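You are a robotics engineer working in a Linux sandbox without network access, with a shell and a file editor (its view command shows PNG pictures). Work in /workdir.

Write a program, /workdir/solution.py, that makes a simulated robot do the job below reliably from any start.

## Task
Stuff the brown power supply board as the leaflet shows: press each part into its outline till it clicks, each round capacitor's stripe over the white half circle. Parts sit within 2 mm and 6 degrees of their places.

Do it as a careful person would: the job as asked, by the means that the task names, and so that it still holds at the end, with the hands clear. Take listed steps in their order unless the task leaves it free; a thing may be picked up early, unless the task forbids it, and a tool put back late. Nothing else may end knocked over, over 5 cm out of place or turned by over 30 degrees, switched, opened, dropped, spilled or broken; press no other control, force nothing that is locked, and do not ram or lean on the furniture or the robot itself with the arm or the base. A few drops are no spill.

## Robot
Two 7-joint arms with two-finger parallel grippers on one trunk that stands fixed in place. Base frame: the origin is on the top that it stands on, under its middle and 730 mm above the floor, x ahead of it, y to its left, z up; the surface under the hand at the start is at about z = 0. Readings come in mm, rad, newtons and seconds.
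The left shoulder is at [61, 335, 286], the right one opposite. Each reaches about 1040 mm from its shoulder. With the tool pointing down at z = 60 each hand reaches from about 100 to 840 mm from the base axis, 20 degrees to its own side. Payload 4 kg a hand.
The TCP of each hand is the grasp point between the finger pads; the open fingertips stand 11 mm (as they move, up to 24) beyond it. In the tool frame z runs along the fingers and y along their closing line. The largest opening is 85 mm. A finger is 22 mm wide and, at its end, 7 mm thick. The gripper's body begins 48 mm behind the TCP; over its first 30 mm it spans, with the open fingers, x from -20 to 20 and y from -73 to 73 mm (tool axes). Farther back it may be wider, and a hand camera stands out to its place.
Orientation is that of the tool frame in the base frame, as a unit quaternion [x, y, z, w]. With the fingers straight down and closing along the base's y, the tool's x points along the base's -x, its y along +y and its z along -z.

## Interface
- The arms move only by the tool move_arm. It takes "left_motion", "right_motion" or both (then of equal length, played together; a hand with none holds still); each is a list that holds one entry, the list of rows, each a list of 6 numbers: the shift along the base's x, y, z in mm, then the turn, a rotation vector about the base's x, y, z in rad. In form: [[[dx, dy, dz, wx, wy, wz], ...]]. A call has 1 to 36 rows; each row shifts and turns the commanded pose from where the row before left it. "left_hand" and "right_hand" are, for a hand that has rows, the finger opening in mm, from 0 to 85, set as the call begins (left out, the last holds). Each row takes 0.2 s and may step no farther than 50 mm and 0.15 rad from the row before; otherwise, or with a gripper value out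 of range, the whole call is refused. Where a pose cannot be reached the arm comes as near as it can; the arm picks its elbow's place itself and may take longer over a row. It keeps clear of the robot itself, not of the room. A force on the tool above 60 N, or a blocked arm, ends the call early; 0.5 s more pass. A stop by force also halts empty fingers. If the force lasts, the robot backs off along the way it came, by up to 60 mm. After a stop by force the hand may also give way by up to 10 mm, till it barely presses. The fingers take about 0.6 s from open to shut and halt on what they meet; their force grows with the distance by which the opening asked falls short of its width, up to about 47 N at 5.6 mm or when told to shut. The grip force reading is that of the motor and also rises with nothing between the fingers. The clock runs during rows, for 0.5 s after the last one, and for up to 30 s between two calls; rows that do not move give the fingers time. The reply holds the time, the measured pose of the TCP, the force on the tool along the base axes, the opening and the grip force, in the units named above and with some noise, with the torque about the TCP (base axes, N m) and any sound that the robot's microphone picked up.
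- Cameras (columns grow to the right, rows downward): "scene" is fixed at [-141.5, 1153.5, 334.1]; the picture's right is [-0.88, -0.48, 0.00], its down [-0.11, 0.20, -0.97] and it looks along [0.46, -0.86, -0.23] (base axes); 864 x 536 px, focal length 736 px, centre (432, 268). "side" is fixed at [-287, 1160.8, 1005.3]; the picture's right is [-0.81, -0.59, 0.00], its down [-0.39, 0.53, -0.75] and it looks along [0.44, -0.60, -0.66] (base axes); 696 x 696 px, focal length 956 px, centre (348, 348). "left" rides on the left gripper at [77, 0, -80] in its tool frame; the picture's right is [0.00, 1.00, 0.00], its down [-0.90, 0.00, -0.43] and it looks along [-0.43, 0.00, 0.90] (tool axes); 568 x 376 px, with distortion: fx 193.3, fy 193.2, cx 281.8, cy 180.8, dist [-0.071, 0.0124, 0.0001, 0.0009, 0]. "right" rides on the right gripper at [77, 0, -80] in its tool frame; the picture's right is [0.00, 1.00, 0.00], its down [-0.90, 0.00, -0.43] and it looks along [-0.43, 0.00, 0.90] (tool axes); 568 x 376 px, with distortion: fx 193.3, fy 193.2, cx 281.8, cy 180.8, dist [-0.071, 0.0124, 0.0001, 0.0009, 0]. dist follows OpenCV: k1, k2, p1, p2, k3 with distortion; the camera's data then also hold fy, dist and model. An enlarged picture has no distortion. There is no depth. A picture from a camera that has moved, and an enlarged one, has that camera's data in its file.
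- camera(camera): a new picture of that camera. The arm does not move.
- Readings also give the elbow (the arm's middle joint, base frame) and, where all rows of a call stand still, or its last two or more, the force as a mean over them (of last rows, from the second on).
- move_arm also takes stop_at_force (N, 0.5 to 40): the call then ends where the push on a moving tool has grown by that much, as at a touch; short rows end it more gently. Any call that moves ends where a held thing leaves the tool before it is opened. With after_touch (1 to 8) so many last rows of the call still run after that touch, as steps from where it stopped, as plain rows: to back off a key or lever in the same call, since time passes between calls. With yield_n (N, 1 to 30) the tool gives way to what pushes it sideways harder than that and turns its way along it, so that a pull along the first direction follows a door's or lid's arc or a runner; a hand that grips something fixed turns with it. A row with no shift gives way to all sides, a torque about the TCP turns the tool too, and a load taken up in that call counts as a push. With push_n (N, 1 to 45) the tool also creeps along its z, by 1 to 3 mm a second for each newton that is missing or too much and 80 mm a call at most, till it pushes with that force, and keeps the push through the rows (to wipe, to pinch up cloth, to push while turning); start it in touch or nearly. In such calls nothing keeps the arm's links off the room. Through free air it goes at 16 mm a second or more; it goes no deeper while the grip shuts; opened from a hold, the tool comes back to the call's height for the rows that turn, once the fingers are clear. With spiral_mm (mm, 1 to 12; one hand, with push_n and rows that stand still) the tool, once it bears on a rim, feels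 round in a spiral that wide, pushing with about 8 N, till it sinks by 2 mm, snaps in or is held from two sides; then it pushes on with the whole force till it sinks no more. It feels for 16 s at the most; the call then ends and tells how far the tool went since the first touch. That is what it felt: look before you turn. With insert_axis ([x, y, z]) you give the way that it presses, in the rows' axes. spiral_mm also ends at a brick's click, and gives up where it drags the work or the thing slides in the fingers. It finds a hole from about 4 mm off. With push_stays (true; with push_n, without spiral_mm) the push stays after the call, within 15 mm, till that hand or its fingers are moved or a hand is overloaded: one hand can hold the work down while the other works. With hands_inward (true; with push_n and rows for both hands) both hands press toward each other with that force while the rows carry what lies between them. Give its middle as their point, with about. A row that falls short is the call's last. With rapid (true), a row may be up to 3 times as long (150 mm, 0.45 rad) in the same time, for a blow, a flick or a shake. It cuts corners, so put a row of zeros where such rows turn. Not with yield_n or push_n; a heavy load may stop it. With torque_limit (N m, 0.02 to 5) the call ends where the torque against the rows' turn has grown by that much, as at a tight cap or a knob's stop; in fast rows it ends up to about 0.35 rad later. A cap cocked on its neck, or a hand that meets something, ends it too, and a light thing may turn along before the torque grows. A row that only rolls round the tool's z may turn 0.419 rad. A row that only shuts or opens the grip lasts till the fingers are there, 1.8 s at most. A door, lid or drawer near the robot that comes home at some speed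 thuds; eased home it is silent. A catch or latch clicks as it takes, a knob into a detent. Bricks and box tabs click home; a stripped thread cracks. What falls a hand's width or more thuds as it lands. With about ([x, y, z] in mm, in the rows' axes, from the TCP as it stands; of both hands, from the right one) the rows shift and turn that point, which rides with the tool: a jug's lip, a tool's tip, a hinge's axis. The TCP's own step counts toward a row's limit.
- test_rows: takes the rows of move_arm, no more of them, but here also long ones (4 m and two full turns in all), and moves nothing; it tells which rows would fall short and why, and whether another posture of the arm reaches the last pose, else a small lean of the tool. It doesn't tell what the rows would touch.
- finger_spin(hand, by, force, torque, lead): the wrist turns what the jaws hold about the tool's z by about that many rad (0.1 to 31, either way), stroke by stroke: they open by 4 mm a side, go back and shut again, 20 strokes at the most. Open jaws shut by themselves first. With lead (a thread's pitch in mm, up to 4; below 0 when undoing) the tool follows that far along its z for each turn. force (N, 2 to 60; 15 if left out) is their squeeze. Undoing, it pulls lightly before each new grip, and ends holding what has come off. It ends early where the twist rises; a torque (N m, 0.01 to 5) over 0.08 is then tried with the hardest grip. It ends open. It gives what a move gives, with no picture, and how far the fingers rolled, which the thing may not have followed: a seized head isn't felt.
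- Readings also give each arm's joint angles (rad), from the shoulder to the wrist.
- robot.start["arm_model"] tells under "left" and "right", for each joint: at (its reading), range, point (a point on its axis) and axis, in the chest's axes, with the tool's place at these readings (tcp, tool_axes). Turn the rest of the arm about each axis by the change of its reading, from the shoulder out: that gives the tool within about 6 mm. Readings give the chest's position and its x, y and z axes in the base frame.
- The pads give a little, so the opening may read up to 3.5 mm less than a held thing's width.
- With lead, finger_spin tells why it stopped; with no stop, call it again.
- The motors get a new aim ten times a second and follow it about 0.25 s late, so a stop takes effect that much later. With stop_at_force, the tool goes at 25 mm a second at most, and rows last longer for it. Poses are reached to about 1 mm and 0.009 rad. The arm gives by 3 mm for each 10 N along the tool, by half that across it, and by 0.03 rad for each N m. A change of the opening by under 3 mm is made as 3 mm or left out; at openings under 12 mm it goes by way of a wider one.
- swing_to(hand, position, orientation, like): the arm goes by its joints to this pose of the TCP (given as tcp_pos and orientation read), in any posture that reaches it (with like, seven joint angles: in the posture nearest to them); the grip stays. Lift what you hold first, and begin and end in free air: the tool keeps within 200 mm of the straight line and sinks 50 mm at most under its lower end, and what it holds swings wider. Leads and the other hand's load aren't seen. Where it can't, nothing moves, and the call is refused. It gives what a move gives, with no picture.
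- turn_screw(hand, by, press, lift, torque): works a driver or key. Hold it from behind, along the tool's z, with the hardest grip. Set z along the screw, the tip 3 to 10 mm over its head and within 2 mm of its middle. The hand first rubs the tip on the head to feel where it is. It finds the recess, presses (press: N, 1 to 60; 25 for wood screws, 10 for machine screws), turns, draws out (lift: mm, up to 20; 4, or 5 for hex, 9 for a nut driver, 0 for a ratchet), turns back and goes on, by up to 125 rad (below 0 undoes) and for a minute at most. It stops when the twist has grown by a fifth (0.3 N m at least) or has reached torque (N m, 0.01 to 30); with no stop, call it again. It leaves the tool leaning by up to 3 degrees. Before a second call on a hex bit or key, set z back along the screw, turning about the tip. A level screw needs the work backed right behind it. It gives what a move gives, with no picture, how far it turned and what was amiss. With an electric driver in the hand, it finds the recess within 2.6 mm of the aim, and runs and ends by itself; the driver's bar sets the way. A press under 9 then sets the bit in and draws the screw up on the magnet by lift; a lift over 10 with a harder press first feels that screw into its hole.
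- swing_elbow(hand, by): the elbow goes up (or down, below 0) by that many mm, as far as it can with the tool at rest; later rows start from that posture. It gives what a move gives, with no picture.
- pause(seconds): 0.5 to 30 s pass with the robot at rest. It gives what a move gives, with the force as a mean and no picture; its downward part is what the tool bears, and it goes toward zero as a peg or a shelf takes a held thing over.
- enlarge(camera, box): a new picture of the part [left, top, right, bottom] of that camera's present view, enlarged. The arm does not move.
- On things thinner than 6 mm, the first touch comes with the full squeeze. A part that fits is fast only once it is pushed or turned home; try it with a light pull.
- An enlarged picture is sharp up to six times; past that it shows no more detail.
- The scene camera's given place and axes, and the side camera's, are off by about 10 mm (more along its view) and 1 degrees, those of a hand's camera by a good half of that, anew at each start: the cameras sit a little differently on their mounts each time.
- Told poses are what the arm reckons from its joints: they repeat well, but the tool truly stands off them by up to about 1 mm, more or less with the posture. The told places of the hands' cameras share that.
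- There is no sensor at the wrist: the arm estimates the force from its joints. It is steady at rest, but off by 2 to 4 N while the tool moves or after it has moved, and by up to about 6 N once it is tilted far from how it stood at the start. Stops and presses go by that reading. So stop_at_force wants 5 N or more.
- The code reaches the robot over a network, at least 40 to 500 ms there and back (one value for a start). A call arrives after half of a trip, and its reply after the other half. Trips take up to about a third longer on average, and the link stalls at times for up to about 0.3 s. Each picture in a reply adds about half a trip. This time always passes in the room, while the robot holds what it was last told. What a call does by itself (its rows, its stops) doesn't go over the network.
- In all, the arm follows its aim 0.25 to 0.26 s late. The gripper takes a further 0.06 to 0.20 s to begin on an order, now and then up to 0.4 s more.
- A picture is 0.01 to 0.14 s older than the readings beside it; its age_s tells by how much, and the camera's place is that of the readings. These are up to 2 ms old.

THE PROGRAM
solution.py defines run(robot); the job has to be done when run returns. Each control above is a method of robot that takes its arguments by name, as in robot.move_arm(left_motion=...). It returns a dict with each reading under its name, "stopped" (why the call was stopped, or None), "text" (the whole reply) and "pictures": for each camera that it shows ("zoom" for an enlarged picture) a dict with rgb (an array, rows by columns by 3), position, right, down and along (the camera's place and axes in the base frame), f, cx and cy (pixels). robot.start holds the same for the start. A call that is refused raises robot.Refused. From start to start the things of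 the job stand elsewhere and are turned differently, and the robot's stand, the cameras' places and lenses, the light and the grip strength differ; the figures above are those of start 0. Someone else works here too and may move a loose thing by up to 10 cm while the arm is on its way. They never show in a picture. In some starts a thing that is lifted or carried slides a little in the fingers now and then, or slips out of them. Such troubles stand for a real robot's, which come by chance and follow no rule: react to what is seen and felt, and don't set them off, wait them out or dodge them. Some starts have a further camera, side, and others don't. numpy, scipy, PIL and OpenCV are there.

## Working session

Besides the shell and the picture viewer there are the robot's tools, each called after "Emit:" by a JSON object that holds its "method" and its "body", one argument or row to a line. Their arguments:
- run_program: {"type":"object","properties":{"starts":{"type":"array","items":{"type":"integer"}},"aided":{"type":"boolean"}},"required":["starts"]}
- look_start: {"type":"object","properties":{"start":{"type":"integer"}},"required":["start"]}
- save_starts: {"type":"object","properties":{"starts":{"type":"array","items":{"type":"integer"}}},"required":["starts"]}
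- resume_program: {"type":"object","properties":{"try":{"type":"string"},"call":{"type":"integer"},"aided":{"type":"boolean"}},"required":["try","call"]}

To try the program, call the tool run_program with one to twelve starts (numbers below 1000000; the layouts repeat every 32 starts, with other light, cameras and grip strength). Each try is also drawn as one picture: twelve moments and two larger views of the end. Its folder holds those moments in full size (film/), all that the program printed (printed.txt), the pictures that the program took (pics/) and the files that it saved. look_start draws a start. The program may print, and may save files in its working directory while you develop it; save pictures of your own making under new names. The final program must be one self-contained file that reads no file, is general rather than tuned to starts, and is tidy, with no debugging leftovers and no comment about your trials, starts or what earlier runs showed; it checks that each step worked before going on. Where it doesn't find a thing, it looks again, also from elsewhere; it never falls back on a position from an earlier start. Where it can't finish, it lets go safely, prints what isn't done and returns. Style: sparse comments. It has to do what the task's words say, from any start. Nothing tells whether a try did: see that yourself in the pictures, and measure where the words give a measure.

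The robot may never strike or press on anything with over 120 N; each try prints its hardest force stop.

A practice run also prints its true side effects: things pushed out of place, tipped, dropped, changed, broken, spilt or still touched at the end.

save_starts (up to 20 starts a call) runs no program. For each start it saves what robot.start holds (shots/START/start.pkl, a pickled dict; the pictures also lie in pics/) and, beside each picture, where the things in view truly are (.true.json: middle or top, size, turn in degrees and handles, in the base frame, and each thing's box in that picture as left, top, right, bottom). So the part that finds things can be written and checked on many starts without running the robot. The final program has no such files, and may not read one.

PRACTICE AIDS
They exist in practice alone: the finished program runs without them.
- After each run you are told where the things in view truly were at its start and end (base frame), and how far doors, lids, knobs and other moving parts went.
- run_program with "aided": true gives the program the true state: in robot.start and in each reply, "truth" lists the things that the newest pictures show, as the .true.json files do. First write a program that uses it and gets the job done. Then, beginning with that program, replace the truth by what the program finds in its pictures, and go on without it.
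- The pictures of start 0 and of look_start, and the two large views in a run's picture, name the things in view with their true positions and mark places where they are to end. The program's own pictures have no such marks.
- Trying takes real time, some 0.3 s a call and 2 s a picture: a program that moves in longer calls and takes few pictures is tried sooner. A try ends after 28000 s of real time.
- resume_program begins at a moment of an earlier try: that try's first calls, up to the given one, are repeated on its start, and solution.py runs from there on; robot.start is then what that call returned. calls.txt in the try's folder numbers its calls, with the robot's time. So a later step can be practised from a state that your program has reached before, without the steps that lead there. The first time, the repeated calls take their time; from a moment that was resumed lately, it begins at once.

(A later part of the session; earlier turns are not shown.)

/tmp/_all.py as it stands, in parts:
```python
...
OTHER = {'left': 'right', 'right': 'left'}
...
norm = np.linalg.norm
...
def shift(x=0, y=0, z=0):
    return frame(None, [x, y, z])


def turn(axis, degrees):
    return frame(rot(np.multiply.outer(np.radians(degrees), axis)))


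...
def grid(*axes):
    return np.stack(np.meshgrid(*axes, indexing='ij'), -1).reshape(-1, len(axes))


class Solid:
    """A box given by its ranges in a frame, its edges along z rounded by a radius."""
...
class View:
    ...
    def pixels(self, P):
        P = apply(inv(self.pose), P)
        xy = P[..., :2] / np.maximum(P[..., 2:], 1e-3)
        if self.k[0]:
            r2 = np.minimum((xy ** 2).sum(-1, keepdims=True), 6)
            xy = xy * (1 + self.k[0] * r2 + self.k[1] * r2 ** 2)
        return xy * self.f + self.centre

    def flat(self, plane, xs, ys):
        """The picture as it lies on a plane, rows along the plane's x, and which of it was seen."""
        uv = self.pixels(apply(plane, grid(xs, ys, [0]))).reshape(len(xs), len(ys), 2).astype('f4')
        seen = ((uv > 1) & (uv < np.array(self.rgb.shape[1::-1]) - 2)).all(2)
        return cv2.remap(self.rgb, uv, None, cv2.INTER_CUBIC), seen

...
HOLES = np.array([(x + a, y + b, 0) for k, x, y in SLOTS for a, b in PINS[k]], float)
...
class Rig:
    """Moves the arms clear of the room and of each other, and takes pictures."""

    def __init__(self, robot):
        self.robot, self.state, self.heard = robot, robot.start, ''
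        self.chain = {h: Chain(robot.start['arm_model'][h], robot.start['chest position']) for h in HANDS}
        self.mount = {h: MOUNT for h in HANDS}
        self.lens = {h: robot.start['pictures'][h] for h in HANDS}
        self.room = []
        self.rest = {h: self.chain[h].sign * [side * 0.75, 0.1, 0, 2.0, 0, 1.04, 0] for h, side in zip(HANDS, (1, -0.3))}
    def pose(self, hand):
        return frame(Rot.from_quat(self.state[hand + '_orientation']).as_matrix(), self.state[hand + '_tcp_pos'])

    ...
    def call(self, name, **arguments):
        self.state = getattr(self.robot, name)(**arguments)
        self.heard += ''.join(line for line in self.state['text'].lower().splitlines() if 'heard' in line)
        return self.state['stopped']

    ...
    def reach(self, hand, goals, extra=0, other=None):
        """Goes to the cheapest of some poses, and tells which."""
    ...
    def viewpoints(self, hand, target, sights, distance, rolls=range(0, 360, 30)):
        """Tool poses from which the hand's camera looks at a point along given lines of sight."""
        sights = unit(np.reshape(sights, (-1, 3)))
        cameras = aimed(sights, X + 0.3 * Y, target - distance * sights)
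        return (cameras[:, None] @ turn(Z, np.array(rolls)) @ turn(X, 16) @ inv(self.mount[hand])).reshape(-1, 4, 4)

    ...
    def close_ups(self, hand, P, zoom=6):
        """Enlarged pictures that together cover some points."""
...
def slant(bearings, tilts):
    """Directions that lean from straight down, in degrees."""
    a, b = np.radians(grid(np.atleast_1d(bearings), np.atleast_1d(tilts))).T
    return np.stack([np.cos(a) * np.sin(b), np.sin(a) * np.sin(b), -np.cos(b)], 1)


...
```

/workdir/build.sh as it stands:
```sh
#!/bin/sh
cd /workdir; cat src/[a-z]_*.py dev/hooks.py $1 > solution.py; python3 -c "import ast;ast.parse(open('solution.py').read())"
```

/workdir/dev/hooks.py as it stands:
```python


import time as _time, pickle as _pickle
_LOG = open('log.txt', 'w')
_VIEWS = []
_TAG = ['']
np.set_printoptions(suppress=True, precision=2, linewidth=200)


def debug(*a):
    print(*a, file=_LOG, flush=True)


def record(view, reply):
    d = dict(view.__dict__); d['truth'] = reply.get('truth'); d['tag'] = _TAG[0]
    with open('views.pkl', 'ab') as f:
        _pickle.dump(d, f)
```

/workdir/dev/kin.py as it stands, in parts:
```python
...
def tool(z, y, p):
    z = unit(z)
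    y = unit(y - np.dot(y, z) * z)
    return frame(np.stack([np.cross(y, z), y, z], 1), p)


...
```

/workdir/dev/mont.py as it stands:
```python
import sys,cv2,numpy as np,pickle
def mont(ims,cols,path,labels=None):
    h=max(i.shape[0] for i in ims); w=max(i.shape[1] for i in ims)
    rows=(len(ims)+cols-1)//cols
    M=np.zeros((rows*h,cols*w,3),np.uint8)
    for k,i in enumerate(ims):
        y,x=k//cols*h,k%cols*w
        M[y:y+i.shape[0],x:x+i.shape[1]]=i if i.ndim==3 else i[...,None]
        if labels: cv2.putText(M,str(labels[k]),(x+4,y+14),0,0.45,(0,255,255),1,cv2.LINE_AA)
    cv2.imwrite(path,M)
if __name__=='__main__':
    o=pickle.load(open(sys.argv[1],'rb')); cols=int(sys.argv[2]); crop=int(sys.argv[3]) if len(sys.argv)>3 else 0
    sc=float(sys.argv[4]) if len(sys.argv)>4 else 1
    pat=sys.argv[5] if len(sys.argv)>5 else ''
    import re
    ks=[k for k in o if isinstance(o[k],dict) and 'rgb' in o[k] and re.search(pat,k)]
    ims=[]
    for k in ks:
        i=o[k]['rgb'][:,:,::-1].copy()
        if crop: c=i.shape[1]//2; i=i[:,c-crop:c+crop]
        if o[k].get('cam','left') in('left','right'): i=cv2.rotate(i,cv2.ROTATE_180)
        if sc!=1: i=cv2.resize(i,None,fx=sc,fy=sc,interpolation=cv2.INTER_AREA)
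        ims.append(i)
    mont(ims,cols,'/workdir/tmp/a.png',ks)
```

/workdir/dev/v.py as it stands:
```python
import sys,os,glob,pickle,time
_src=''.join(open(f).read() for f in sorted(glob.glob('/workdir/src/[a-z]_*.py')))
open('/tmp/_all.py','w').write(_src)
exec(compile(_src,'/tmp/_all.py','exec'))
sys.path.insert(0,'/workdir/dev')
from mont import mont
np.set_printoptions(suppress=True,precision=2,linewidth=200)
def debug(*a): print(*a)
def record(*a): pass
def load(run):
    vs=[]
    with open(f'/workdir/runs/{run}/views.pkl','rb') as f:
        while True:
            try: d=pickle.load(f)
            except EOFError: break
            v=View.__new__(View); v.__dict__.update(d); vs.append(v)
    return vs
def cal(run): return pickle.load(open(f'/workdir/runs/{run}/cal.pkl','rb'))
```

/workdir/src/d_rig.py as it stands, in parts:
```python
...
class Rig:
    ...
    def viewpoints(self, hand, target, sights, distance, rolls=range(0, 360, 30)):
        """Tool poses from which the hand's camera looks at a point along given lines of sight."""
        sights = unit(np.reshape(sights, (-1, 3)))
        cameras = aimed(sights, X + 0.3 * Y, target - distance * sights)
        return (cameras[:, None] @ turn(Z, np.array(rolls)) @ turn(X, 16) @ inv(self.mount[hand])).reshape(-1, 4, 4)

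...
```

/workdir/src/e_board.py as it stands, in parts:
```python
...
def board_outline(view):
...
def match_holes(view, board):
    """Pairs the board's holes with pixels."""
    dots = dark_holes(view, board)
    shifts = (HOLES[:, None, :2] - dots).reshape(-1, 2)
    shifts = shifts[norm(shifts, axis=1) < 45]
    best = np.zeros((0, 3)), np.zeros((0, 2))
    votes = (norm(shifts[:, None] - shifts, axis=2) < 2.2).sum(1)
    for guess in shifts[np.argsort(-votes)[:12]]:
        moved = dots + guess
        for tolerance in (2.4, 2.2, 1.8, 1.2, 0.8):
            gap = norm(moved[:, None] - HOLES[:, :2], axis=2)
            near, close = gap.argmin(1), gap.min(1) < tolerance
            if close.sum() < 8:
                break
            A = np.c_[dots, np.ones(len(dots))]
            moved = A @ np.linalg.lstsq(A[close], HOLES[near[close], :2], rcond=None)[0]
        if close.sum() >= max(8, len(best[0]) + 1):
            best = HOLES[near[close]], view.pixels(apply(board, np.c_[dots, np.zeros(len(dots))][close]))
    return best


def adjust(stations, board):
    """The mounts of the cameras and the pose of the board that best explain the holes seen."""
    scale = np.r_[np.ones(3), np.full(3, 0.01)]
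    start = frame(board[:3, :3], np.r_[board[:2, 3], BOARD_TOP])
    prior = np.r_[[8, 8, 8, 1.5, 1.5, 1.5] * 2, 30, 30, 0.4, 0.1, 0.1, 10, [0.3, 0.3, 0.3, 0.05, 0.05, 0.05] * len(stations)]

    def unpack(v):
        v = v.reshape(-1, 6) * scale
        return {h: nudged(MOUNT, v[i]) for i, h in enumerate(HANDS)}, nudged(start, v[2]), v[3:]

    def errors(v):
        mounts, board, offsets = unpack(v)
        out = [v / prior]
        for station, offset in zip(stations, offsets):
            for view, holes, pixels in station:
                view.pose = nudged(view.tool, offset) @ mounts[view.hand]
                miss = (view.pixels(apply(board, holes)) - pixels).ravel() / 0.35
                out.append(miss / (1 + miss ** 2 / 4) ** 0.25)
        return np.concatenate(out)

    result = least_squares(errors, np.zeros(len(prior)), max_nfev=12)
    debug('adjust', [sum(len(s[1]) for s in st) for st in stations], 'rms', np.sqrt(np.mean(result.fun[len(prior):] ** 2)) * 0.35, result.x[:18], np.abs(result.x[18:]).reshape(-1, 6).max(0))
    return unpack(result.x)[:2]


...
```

View /workdir/tmp/a.png

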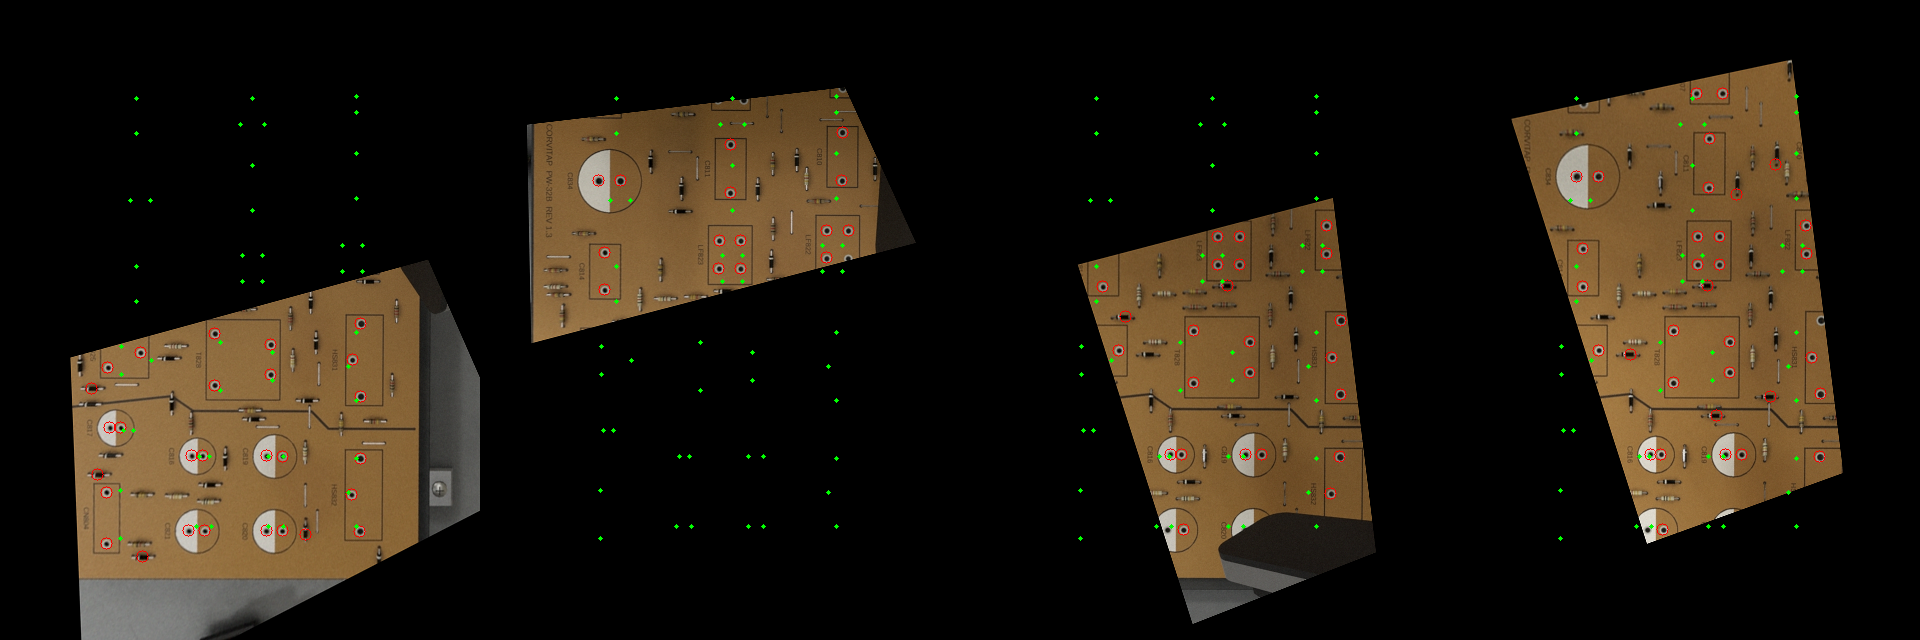

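```bash
cd /workdir; python3 - <<'E'
s=open('src/e_board.py').read()
a=s.index("    shifts = (HOLES[:, None, :2] - dots)"); b=s.index("        for tolerance in")
s=s[:a]+'''    best, guesses = (np.zeros((0, 3)), np.zeros((0, 2))), []
    if len(dots) < 8:
        return best
    for scale in np.arange(0.86, 1.15, 0.02):
        scaled = (dots - dots.mean(0)) * scale + dots.mean(0)
        shifts = (HOLES[:, None, :2] - scaled).reshape(-1, 2)
        shifts = shifts[norm(shifts, axis=1) < 45]
        votes = (norm(shifts[:, None] - shifts, axis=2) < 2.2).sum(1)
        guesses += [(votes[i], scaled + shifts[i]) for i in np.argsort(-votes)[:2]]
    for _, moved in sorted(guesses, key=lambda g: -g[0])[:6]:
'''+s[b:]
open('src/e_board.py','w').write(s)
exec(open('dev/v.py').read())
a=load('014_start2'); B=board_outline(a[0])
st={}
for v in a[2:]:
    h,p=match_holes(v,B); 
    if len(h): st.setdefault(tuple(v.tool[:3,3].round()),[]).append((v,h,p))
    print(len(h),end=' ')
print(); print([(k,s[0][0].f) for k,s in st.items()])
S=list(st.values())
for s in S: adjust([s],B)
m,b=adjust(S[:4],B); print(b)
print(pickle.load(open('shots/2/start.pkl','rb'))['pictures']['left']['f'])
E
```

```text
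24 22 15 17 22 18 27 19 23 21 19 26 22 21 12 19 20 18 20 20 27 27 29 18 10 21 17 12 19 25 21 
[((np.float64(358.0), np.float64(246.0), np.float64(164.0)), 757.3), ((np.float64(320.0), np.float64(135.0), np.float64(166.0)), 750.0), ((np.float64(253.0), np.float64(193.0), np.float64(166.0)), 759.5), ((np.float64(316.0), np.float64(139.0), np.float64(167.0)), 761.0), ((np.float64(381.0), np.float64(201.0), np.float64(164.0)), 754.4), ((np.float64(374.0), np.float64(198.0), np.float64(167.0)), 749.3), ((np.float64(311.0), np.float64(132.0), np.float64(164.0)), 756.7), ((np.float64(360.0), np.float64(238.0), np.float64(167.0)), 761.5)]
adjust [61] rms 0.1141574638618351 [-11.88  -5.3    8.86   0.25   0.42   0.58  -0.     0.     0.     0.     0.     0.     4.72   7.8    0.04   0.     0.    -0.57] [0.   0.   0.02 0.   0.   0.  ]
adjust [84] rms 0.15018760408262471 [-8.65 -6.38 12.94  0.37  0.61  0.54 -0.   -0.    0.   -0.    0.    0.    5.42 -4.53  0.04  0.   -0.   -0.39] [0.   0.   0.02 0.   0.   0.  ]
adjust [63] rms 0.10947295189168592 [-8.38 -6.71 13.11  0.48  0.75  0.7  -0.   -0.    0.    0.    0.    0.   -1.74 -2.18  0.04 -0.   -0.   -0.42] [0.   0.   0.02 0.   0.   0.  ]
adjust [45] rms 0.08547964340644933 [-5.26 -1.59 16.15  0.78  0.66  0.31  0.   -0.   -0.    0.   -0.   -0.    1.65 -3.94  0.04  0.    0.    0.1 ] [0.   0.   0.02 0.   0.   0.  ]
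adjust [112] rms 0.09265075197690031 [-12.18  -4.6    8.5    0.13   0.46   0.46   0.    -0.    -0.    -0.    -0.    -0.    10.27   4.09   0.04   0.    -0.    -0.62] [0.   0.   0.02 0.   0.   0.  ]
adjust [94] rms 0.10832806198313609 [-5.51 -1.47 16.03  0.98  0.82  0.38  0.   -0.    0.    0.   -0.   -0.    7.53 -1.44  0.04 -0.    0.    0.07] [0.   0.   0.02 0.   0.   0.  ]
adjust [107] rms 0.10975037903503322 [-11.36   3.53   7.1    0.67   0.89   0.57   0.     0.    -0.    -0.     0.    -0.     2.52  -9.86   0.03  -0.01   0.    -0.18] [0.   0.   0.02 0.   0.   0.  ]
adjust [65] rms 0.11033393659658368 [-6.74  5.05 12.66  0.95  0.91  0.1   0.    0.    0.   -0.   -0.   -0.   10.94  2.81  0.04 -0.   -0.01  0.23] [0.   0.   0.02 0.   0.   0.  ]
adjust [61, 84, 63, 45] rms 0.12293921964199395 [-9.49 -2.02 14.9   0.82  0.84  0.19 -0.    0.   -0.   -0.    0.   -0.    3.   -0.1  -0.12 -0.13 -0.02  0.21] [0.11 0.2  0.17 0.02 0.02 0.03]
[[  0.     1.    -0.   321.  ]
 [ -1.     0.     0.   209.9 ]
 [  0.     0.     1.    30.18]
 [  0.     0.     0.     1.  ]]
193.3
```

```bash
cd /workdir; sed -i 's/\[8, 8, 8, 1.5, 1.5, 1.5\] \* 2/[12, 12, 12, 1.5, 1.5, 1.5] * 2/' src/e_board.py; python3 - <<'E'
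exec(open('dev/v.py').read())
ims=[]
for s in (6,10):
    vs=load(f'014_start{s}'); xs=np.arange(780,-80,-1/.9); ys=np.arange(900,-480,-1/.9)
    acc=np.zeros((len(xs),len(ys),3),'u1'); best=np.full(acc.shape[:2],1e9)
    G=grid(xs,ys).reshape(len(xs),len(ys),2)
    for v in vs:
        if v.tag.startswith('survey') and not v.k[0]:
            im,seen=v.flat(shift(z=6),xs,ys); d=norm(G-v.pose[:2,3],axis=2); m=seen&(d<best); acc[m]=im[m]; best[m]=d[m]
    ims.append(acc[...,::-1])
mont(ims,1,'tmp/a.png')
E
```

```text
(no output)
```

View /workdir/tmp/a.png

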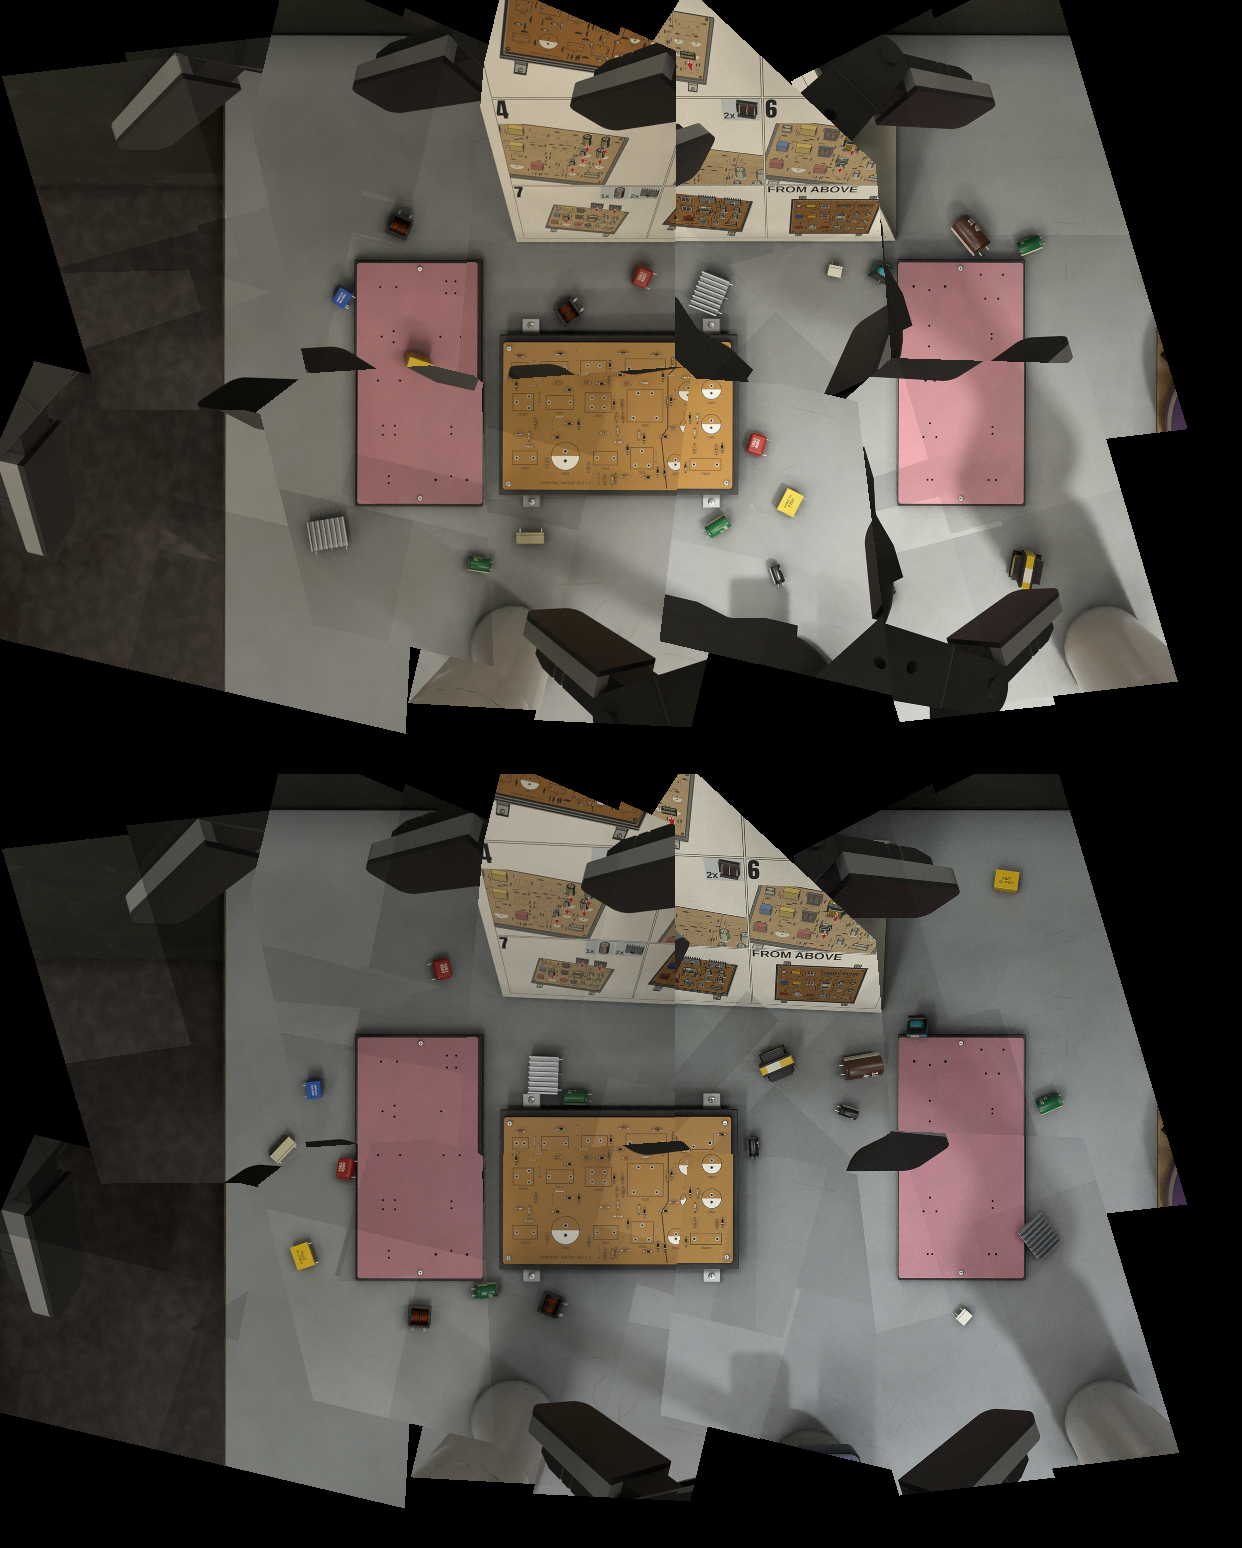

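```bash
cd /workdir; cat > dev/run_models.py <<'E'


def run(robot):
    rig = Rig(robot)
    c = _pickle.load(open('/workdir/runs/013_start0/cal.pkl', 'rb')); rig.mount = c['mount']; _pickle.dump(c, open('cal.pkl', 'wb'))
    rig.room = [Solid(3000, 3000, (-100, 35)), Solid((0, 400), (-20, 420), (0, 320), shift(515) @ turn(Y, 31)), Solid((0, 400), (-800, -330), (0, 320), shift(515) @ turn(Y, 31)), Solid((735, 900), 2000, (0, 2000)), Solid((200, 450), (-600, -290), (0, 130))]
    for hand, name, P, yaw in [('right', 'short', (471, 91, 5), 161), ('right', 'black', (307, 121, 6), 84), ('right', 'green', (186, 123, 8), 1), ('right', 'sink', (365, 139, 8), -86),
                         ('left', 'teal', (444, 198, 10), 122), ('left', 'brown', (425, 245, 12), 0), ('left', 'large', (146, 224, 17), 108), ('left', 'choke', (438, 411, 9), 97), ('left', 'choke', (341, 456, 17), -172), ('left', 'relay', (475, 388, 8), -77),
                         ('left', 'red', (474, 250, 6), 77), ('left', 'long', (501, 638, 5), -60), ('left', 'yellow', (159, 610, 6), -60), ('left', 'sink', (185, 520, 8), 0)]:
        P = np.array(P, float)
        for k, s in enumerate(np.r_[[-Z], slant(yaw + np.array([20, 110, 200, 290]), [48])]):
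            for h in (hand, OTHER[hand]):
                try:
                    rig.reach(h, rig.viewpoints(h, P, s, 190 if name in ('sink', 'brown', 'large') else 165))
                except Trouble as e:
                    debug(name, k, h, e); continue
                _TAG[0] = '%s %d' % (name, k)
                rig.call('pause', seconds=0.5)
                rig.close_ups(h, P[None])
                break
E
./build.sh dev/run_models.py
```

```text
(no output)
```

Emit:
{"method": "run_program", "body": {
  "starts": [0],
  "aided": true
}}

```text
start 0: the program ran to its end; ended at 114 s after 39 calls; force stops 0; side effects: none; picture: runs/015_start0/film.png
truly, at the start (base frame, mm): short white header middle [471.0, 91.0, 5.0], turned 161.0 degrees; long cream header middle [501.0, 638.0, 5.0], turned -60.0 degrees; blue relay middle [475.0, 388.0, 8.0], turned -77.0 degrees; yellow block capacitor middle [44.0, 121.0, 6.0], turned 131.0 degrees; yellow block capacitor middle [159.0, 610.0, 6.0], turned -60.0 degrees; red dipped capacitor middle [571.0, 512.0, 6.0], turned 27.0 degrees; red dipped capacitor middle [474.0, 250.0, 6.0], turned 77.0 degrees; black round capacitor middle [658.0, -79.0, 6.0], turned 160.0 degrees; black round capacitor middle [307.0, 121.0, 6.0], turned 84.0 degrees; green round capacitor middle [184.0, 338.0, 8.0], turned 54.0 degrees; green round capacitor middle [520.0, 492.0, 8.0], turned 177.0 degrees; green round capacitor middle [186.0, 123.0, 8.0], turned 1.0 degrees; copper line choke middle [341.0, 456.0, 17.0], turned -172.0 degrees; copper line choke middle [438.0, 411.0, 9.0], turned 97.0 degrees; small teal transformer middle [444.0, 198.0, 10.0], turned 122.0 degrees; large yellow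 transformer middle [146.0, 224.0, 17.0], turned 108.0 degrees
truly, at the end (base frame, mm): short white header middle [471.0, 91.0, 5.0], turned 161.0 degrees; long cream header middle [501.0, 638.0, 5.0], turned -60.0 degrees; blue relay middle [475.0, 388.0, 8.0], turned -77.0 degrees; yellow block capacitor middle [44.0, 121.0, 6.0], turned 131.0 degrees; yellow block capacitor middle [159.0, 610.0, 6.0], turned -60.0 degrees; red dipped capacitor middle [571.0, 512.0, 6.0], turned 27.0 degrees; red dipped capacitor middle [474.0, 250.0, 6.0], turned 77.0 degrees; black round capacitor middle [307.0, 121.0, 6.0], turned 84.0 degrees; green round capacitor middle [184.0, 338.0, 8.0], turned 54.0 degrees; green round capacitor middle [520.0, 492.0, 8.0], turned 177.0 degrees; green round capacitor middle [186.0, 123.0, 8.0], turned 1.0 degrees; copper line choke middle [341.0, 456.0, 17.0], turned -172.0 degrees; copper line choke middle [438.0, 411.0, 9.0], turned 97.0 degrees; small teal transformer middle [444.0, 198.0, 10.0], turned 122.0 degrees; large yellow transformer middle [146.0, 224.0, 17.0], turned 108.0 degrees; finned heat sink middle [365.0, 139.0, 8.0], turned -86.0 degrees
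```

```bash
cd /workdir; cat runs/015_start0/log.txt | cut -c1-220; python3 - <<'E'
exec(open('dev/v.py').read())
vs=load('015_start0'); print(len(vs))
def up(v):
    d=v.pixels(v.pose[:3,3]+v.pose[:3,:3]@np.r_[(np.array([284,188])-v.centre)/v.f,1]*170+[[0,0,0],[0,0,10]]); d=d[1]-d[0]
    a=np.degrees(np.arctan2(d[0],-d[1])) if norm(d)>8 else 0
    M=cv2.getRotationMatrix2D((284,188),a,1); M[0,2]-=96
    return cv2.warpAffine((255*(v.rgb[...,::-1]/255)**.7).astype('u1'),M,(376,376))
for n,names in (('a',('sink','large','brown')),('b',('choke','teal','short','long'))):
    S=[v for v in vs if v.tag.split()[0] in names]
    mont([up(v) for v in S],5,f'tmp/{n}.png',[(vs.index(v),v.tag) for v in S])
E
```

```text
short 0 right the right arm does not reach there
short 0 left the left arm does not reach there
short 1 right the right arm does not reach there
short 1 left the left arm does not reach there
short 2 right the right arm does not reach there
short 2 left the left arm does not reach there
short 3 right the right arm does not reach there
short 3 left the left arm does not reach there
short 4 right the right arm does not reach there
short 4 left the left arm does not reach there
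black 0 right the right arm does not reach there
black 0 left the left arm does not reach there
black 1 right the right arm does not reach there
black 1 left the left arm does not reach there
black 2 right the right arm does not reach there
black 2 left the left arm does not reach there
black 3 right the right arm does not reach there
black 3 left the left arm does not reach there
black 4 right the right arm does not reach there
black 4 left the left arm does not reach there
green 0 right the right arm does not reach there
green 0 left the left arm does not reach there
green 1 right the right arm does not reach there
green 1 left the left arm does not reach there
green 2 right the right arm does not reach there
green 2 left the left arm does not reach there
green 3 right the right arm does not reach there
green 3 left the left arm does not reach there
green 4 right the right arm does not reach there
green 4 left the left arm does not reach there
sink 1 right the right arm does not reach there
sink 1 left the left arm does not reach there
sink 2 right the right arm does not reach there
sink 2 left the left arm does not reach there
sink 3 right the right arm does not reach there
sink 3 left the left arm does not reach there
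sink 4 right the right arm does not reach there
sink 4 left the left arm does not reach there
teal 0 left the left arm does not reach there
teal 0 right the right arm does not reach there
teal 1 left the left arm does not reach there
teal 1 right the right arm does not reach there
teal 2 left the left arm does not reach there
teal 2 right the right arm does not reach there
teal 3 left the left arm does not reach there
teal 3 right the right arm does not reach there
teal 4 left the left arm does not reach there
teal 4 right the right arm does not reach there
brown 1 left the left arm does not reach there
brown 2 left the left arm does not reach there
brown 3 left the left arm does not reach there
brown 3 right the right arm does not reach there
brown 4 left the left arm does not reach there
brown 4 right the right arm does not reach there
large 3 left the left arm does not reach there
large 3 right the right arm does not reach there
choke 0 left the left arm does not reach there
choke 0 right the right arm does not reach there
choke 1 left the left arm does not reach there
choke 1 right the right arm does not reach there
choke 2 left the left arm does not reach there
choke 2 right the right arm does not reach there
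choke 3 left the left arm does not reach there
choke 3 right the right arm does not reach there
choke 4 left the left arm does not reach there
choke 4 right the right arm does not reach there
choke 1 left the left arm does not reach there
choke 1 right the right arm does not reach there
choke 2 left the left arm does not reach there
choke 2 right the right arm does not reach there
choke 3 left the left arm does not reach there
choke 3 right the right arm does not reach there
choke 4 left the left arm does not reach there
choke 4 right the right arm does not reach there
relay 0 left the left arm does not reach there
relay 0 right the right arm does not reach there
relay 1 left the left arm does not reach there
relay 1 right the right arm does not reach there
relay 2 left the left arm does not reach there
relay 2 right the right arm does not reach there
relay 3 left the left arm does not reach there
relay 3 right the right arm does not reach there
relay 4 left the left arm does not reach there
relay 4 right the right arm does not reach there
red 0 left the left arm does not reach there
red 0 right the right arm does not reach there
red 1 left the left arm does not reach there
red 1 right the right arm does not reach there
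red 2 left the left arm does not reach there
red 2 right the right arm does not reach there
red 3 left the left arm does not reach there
red 3 right the right arm does not reach there
red 4 left the left arm does not reach there
red 4 right the right arm does not reach there
long 0 left the left arm does not reach there
long 0 right the right arm does not reach there
long 1 left the left arm does not reach there
long 1 right the right arm does not reach there
long 2 left the left arm does not reach there
long 2 right the right arm does not reach there
long 3 left the left arm does not reach there
long 3 right the right arm does not reach there
long 4 left the left arm does not reach there
long 4 right the right arm does not reach there
yellow 0 left the left arm does not reach there
yellow 0 right the right arm does not reach there
yellow 1 left the left arm does not reach there
yellow 1 right the right arm does not reach there
yellow 2 left the left arm does not reach there
yellow 2 right the right arm does not reach there
yellow 3 left the left arm does not reach there
yellow 3 right the right arm does not reach there
yellow 4 left the left arm does not reach there
yellow 4 right the right arm does not reach there
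sink 1 left the left arm does not reach there
sink 1 right the right arm does not reach there
sink 2 left the left arm does not reach there
sink 2 right the right arm does not reach there
sink 3 left the left arm does not reach there
sink 3 right the right arm does not reach there
sink 4 left the left arm does not reach there
sink 4 right the right arm does not reach there
10
```

```bash
cd /workdir; sed -i 's/@ turn(X, 16) @ inv/@ turn(X, -14) @ inv/' src/d_rig.py; sed -i 's/Solid(3000, 3000, (-100, 35))/Solid(3000, 3000, (-100, 18)), Solid((230, 410), (175, 445), (0, 34))/; s/except Trouble as e:/except Trouble as e:/' dev/run_models.py; ./build.sh dev/run_models.py
```

```text
(no output)
```

Emit:
{"method": "run_program", "body": {
  "starts": [0],
  "aided": true
}}

```text
start 0: the program ran to its end; ended at 540 s after 226 calls; force stops 0; side effects: none; picture: runs/016_start0/film.png
truly, at the start (base frame, mm): short white header middle [471.0, 91.0, 5.0], turned 161.0 degrees; long cream header middle [501.0, 638.0, 5.0], turned -60.0 degrees; blue relay middle [475.0, 388.0, 8.0], turned -77.0 degrees; yellow block capacitor middle [44.0, 121.0, 6.0], turned 131.0 degrees; yellow block capacitor middle [159.0, 610.0, 6.0], turned -60.0 degrees; red dipped capacitor middle [571.0, 512.0, 6.0], turned 27.0 degrees; red dipped capacitor middle [474.0, 250.0, 6.0], turned 77.0 degrees; black round capacitor middle [658.0, -79.0, 6.0], turned 160.0 degrees; black round capacitor middle [307.0, 121.0, 6.0], turned 84.0 degrees; green round capacitor middle [184.0, 338.0, 8.0], turned 54.0 degrees; green round capacitor middle [520.0, 492.0, 8.0], turned 177.0 degrees; green round capacitor middle [186.0, 123.0, 8.0], turned 1.0 degrees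; copper line choke middle [341.0, 456.0, 17.0], turned -172.0 degrees; copper line choke middle [438.0, 411.0, 9.0], turned 97.0 degrees; small teal transformer middle [444.0, 198.0, 10.0], turned 122.0 degrees; large yellow transformer middle [146.0, 224.0, 17.0], turned 108.0 degrees
truly, at the end (base frame, mm): short white header middle [471.0, 91.0, 5.0], turned 161.0 degrees; long cream header middle [501.0, 638.0, 5.0], turned -60.0 degrees; blue relay middle [475.0, 388.0, 8.0], turned -77.0 degrees; yellow block capacitor middle [44.0, 121.0, 6.0], turned 131.0 degrees; yellow block capacitor middle [159.0, 610.0, 6.0], turned -60.0 degrees; red dipped capacitor middle [571.0, 512.0, 6.0], turned 27.0 degrees; red dipped capacitor middle [474.0, 250.0, 6.0], turned 77.0 degrees; black round capacitor middle [307.0, 121.0, 6.0], turned 84.0 degrees; green round capacitor middle [184.0, 338.0, 8.0], turned 54.0 degrees; green round capacitor middle [520.0, 492.0, 8.0], turned 177.0 degrees; green round capacitor middle [186.0, 123.0, 8.0], turned 1.0 degrees; copper line choke middle [341.0, 456.0, 17.0], turned -172.0 degrees; copper line choke middle [438.0, 411.0, 9.0], turned 97.0 degrees; small teal transformer middle [444.0, 198.0, 10.0], turned 122.0 degrees; large yellow transformer middle [146.0, 224.0, 17.0], turned 108.0 degrees; finned heat sink middle [365.0, 139.0, 8.0], turned -86.0 degrees
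```

```bash
cd /workdir; cat runs/016_start0/log.txt | cut -c1-200 | head -30; cat >> dev/v.py <<'E'
def upright(v,size=376,gamma=.7):
    d=v.pixels(v.pose[:3,3]+v.pose[:3,:3]@np.r_[(np.array([284,188])-v.centre)/v.f,1]*170+[[0,0,0],[0,0,10]]); d=d[1]-d[0]
    a=np.degrees(np.arctan2(d[0],-d[1])) if norm(d)>8 else 0
    M=cv2.getRotationMatrix2D((284,188),a,size/376); M[0,2]-=284-size/2; M[1,2]-=188-size/2
    return M
E
python3 - <<'E'
exec(open('dev/v.py').read())
vs=load('016_start0'); print(len(vs))
def up(v): return cv2.warpAffine((255*(v.rgb[...,::-1]/255)**.7).astype('u1'),upright(v),(376,376))
for n,names in (('a',('sink','large','brown')),('b',('choke','teal','short','long'))):
    S=[v for v in vs if v.tag.split()[0] in names]
    mont([up(v) for v in S],5,f'tmp/{n}.png',[(vs.index(v),v.tag) for v in S])
E
```

```text
short 1 right the right arm does not reach there
short 1 left the left arm does not reach there
short 2 right the right arm does not reach there
green 4 right the right arm does not reach there
green 4 left the left arm does not reach there
sink 4 right the right arm does not reach there
teal 1 left the left arm does not reach there
teal 1 right the right arm does not reach there
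brown 3 left the left arm does not reach there
brown 3 right the right arm does not reach there
large 3 left the left arm does not reach there
large 3 right the right arm does not reach there
large 4 left the left arm finds no free way
choke 4 left the left arm does not reach there
choke 3 left the left arm does not reach there
relay 3 left the left arm does not reach there
relay 3 right the right arm does not reach there
red 2 left the left arm does not reach there
red 2 right the right arm does not reach there
long 4 left the left arm does not reach there
long 4 right the right arm does not reach there
yellow 2 left the left arm does not reach there
yellow 2 right the right arm does not reach there
61
```

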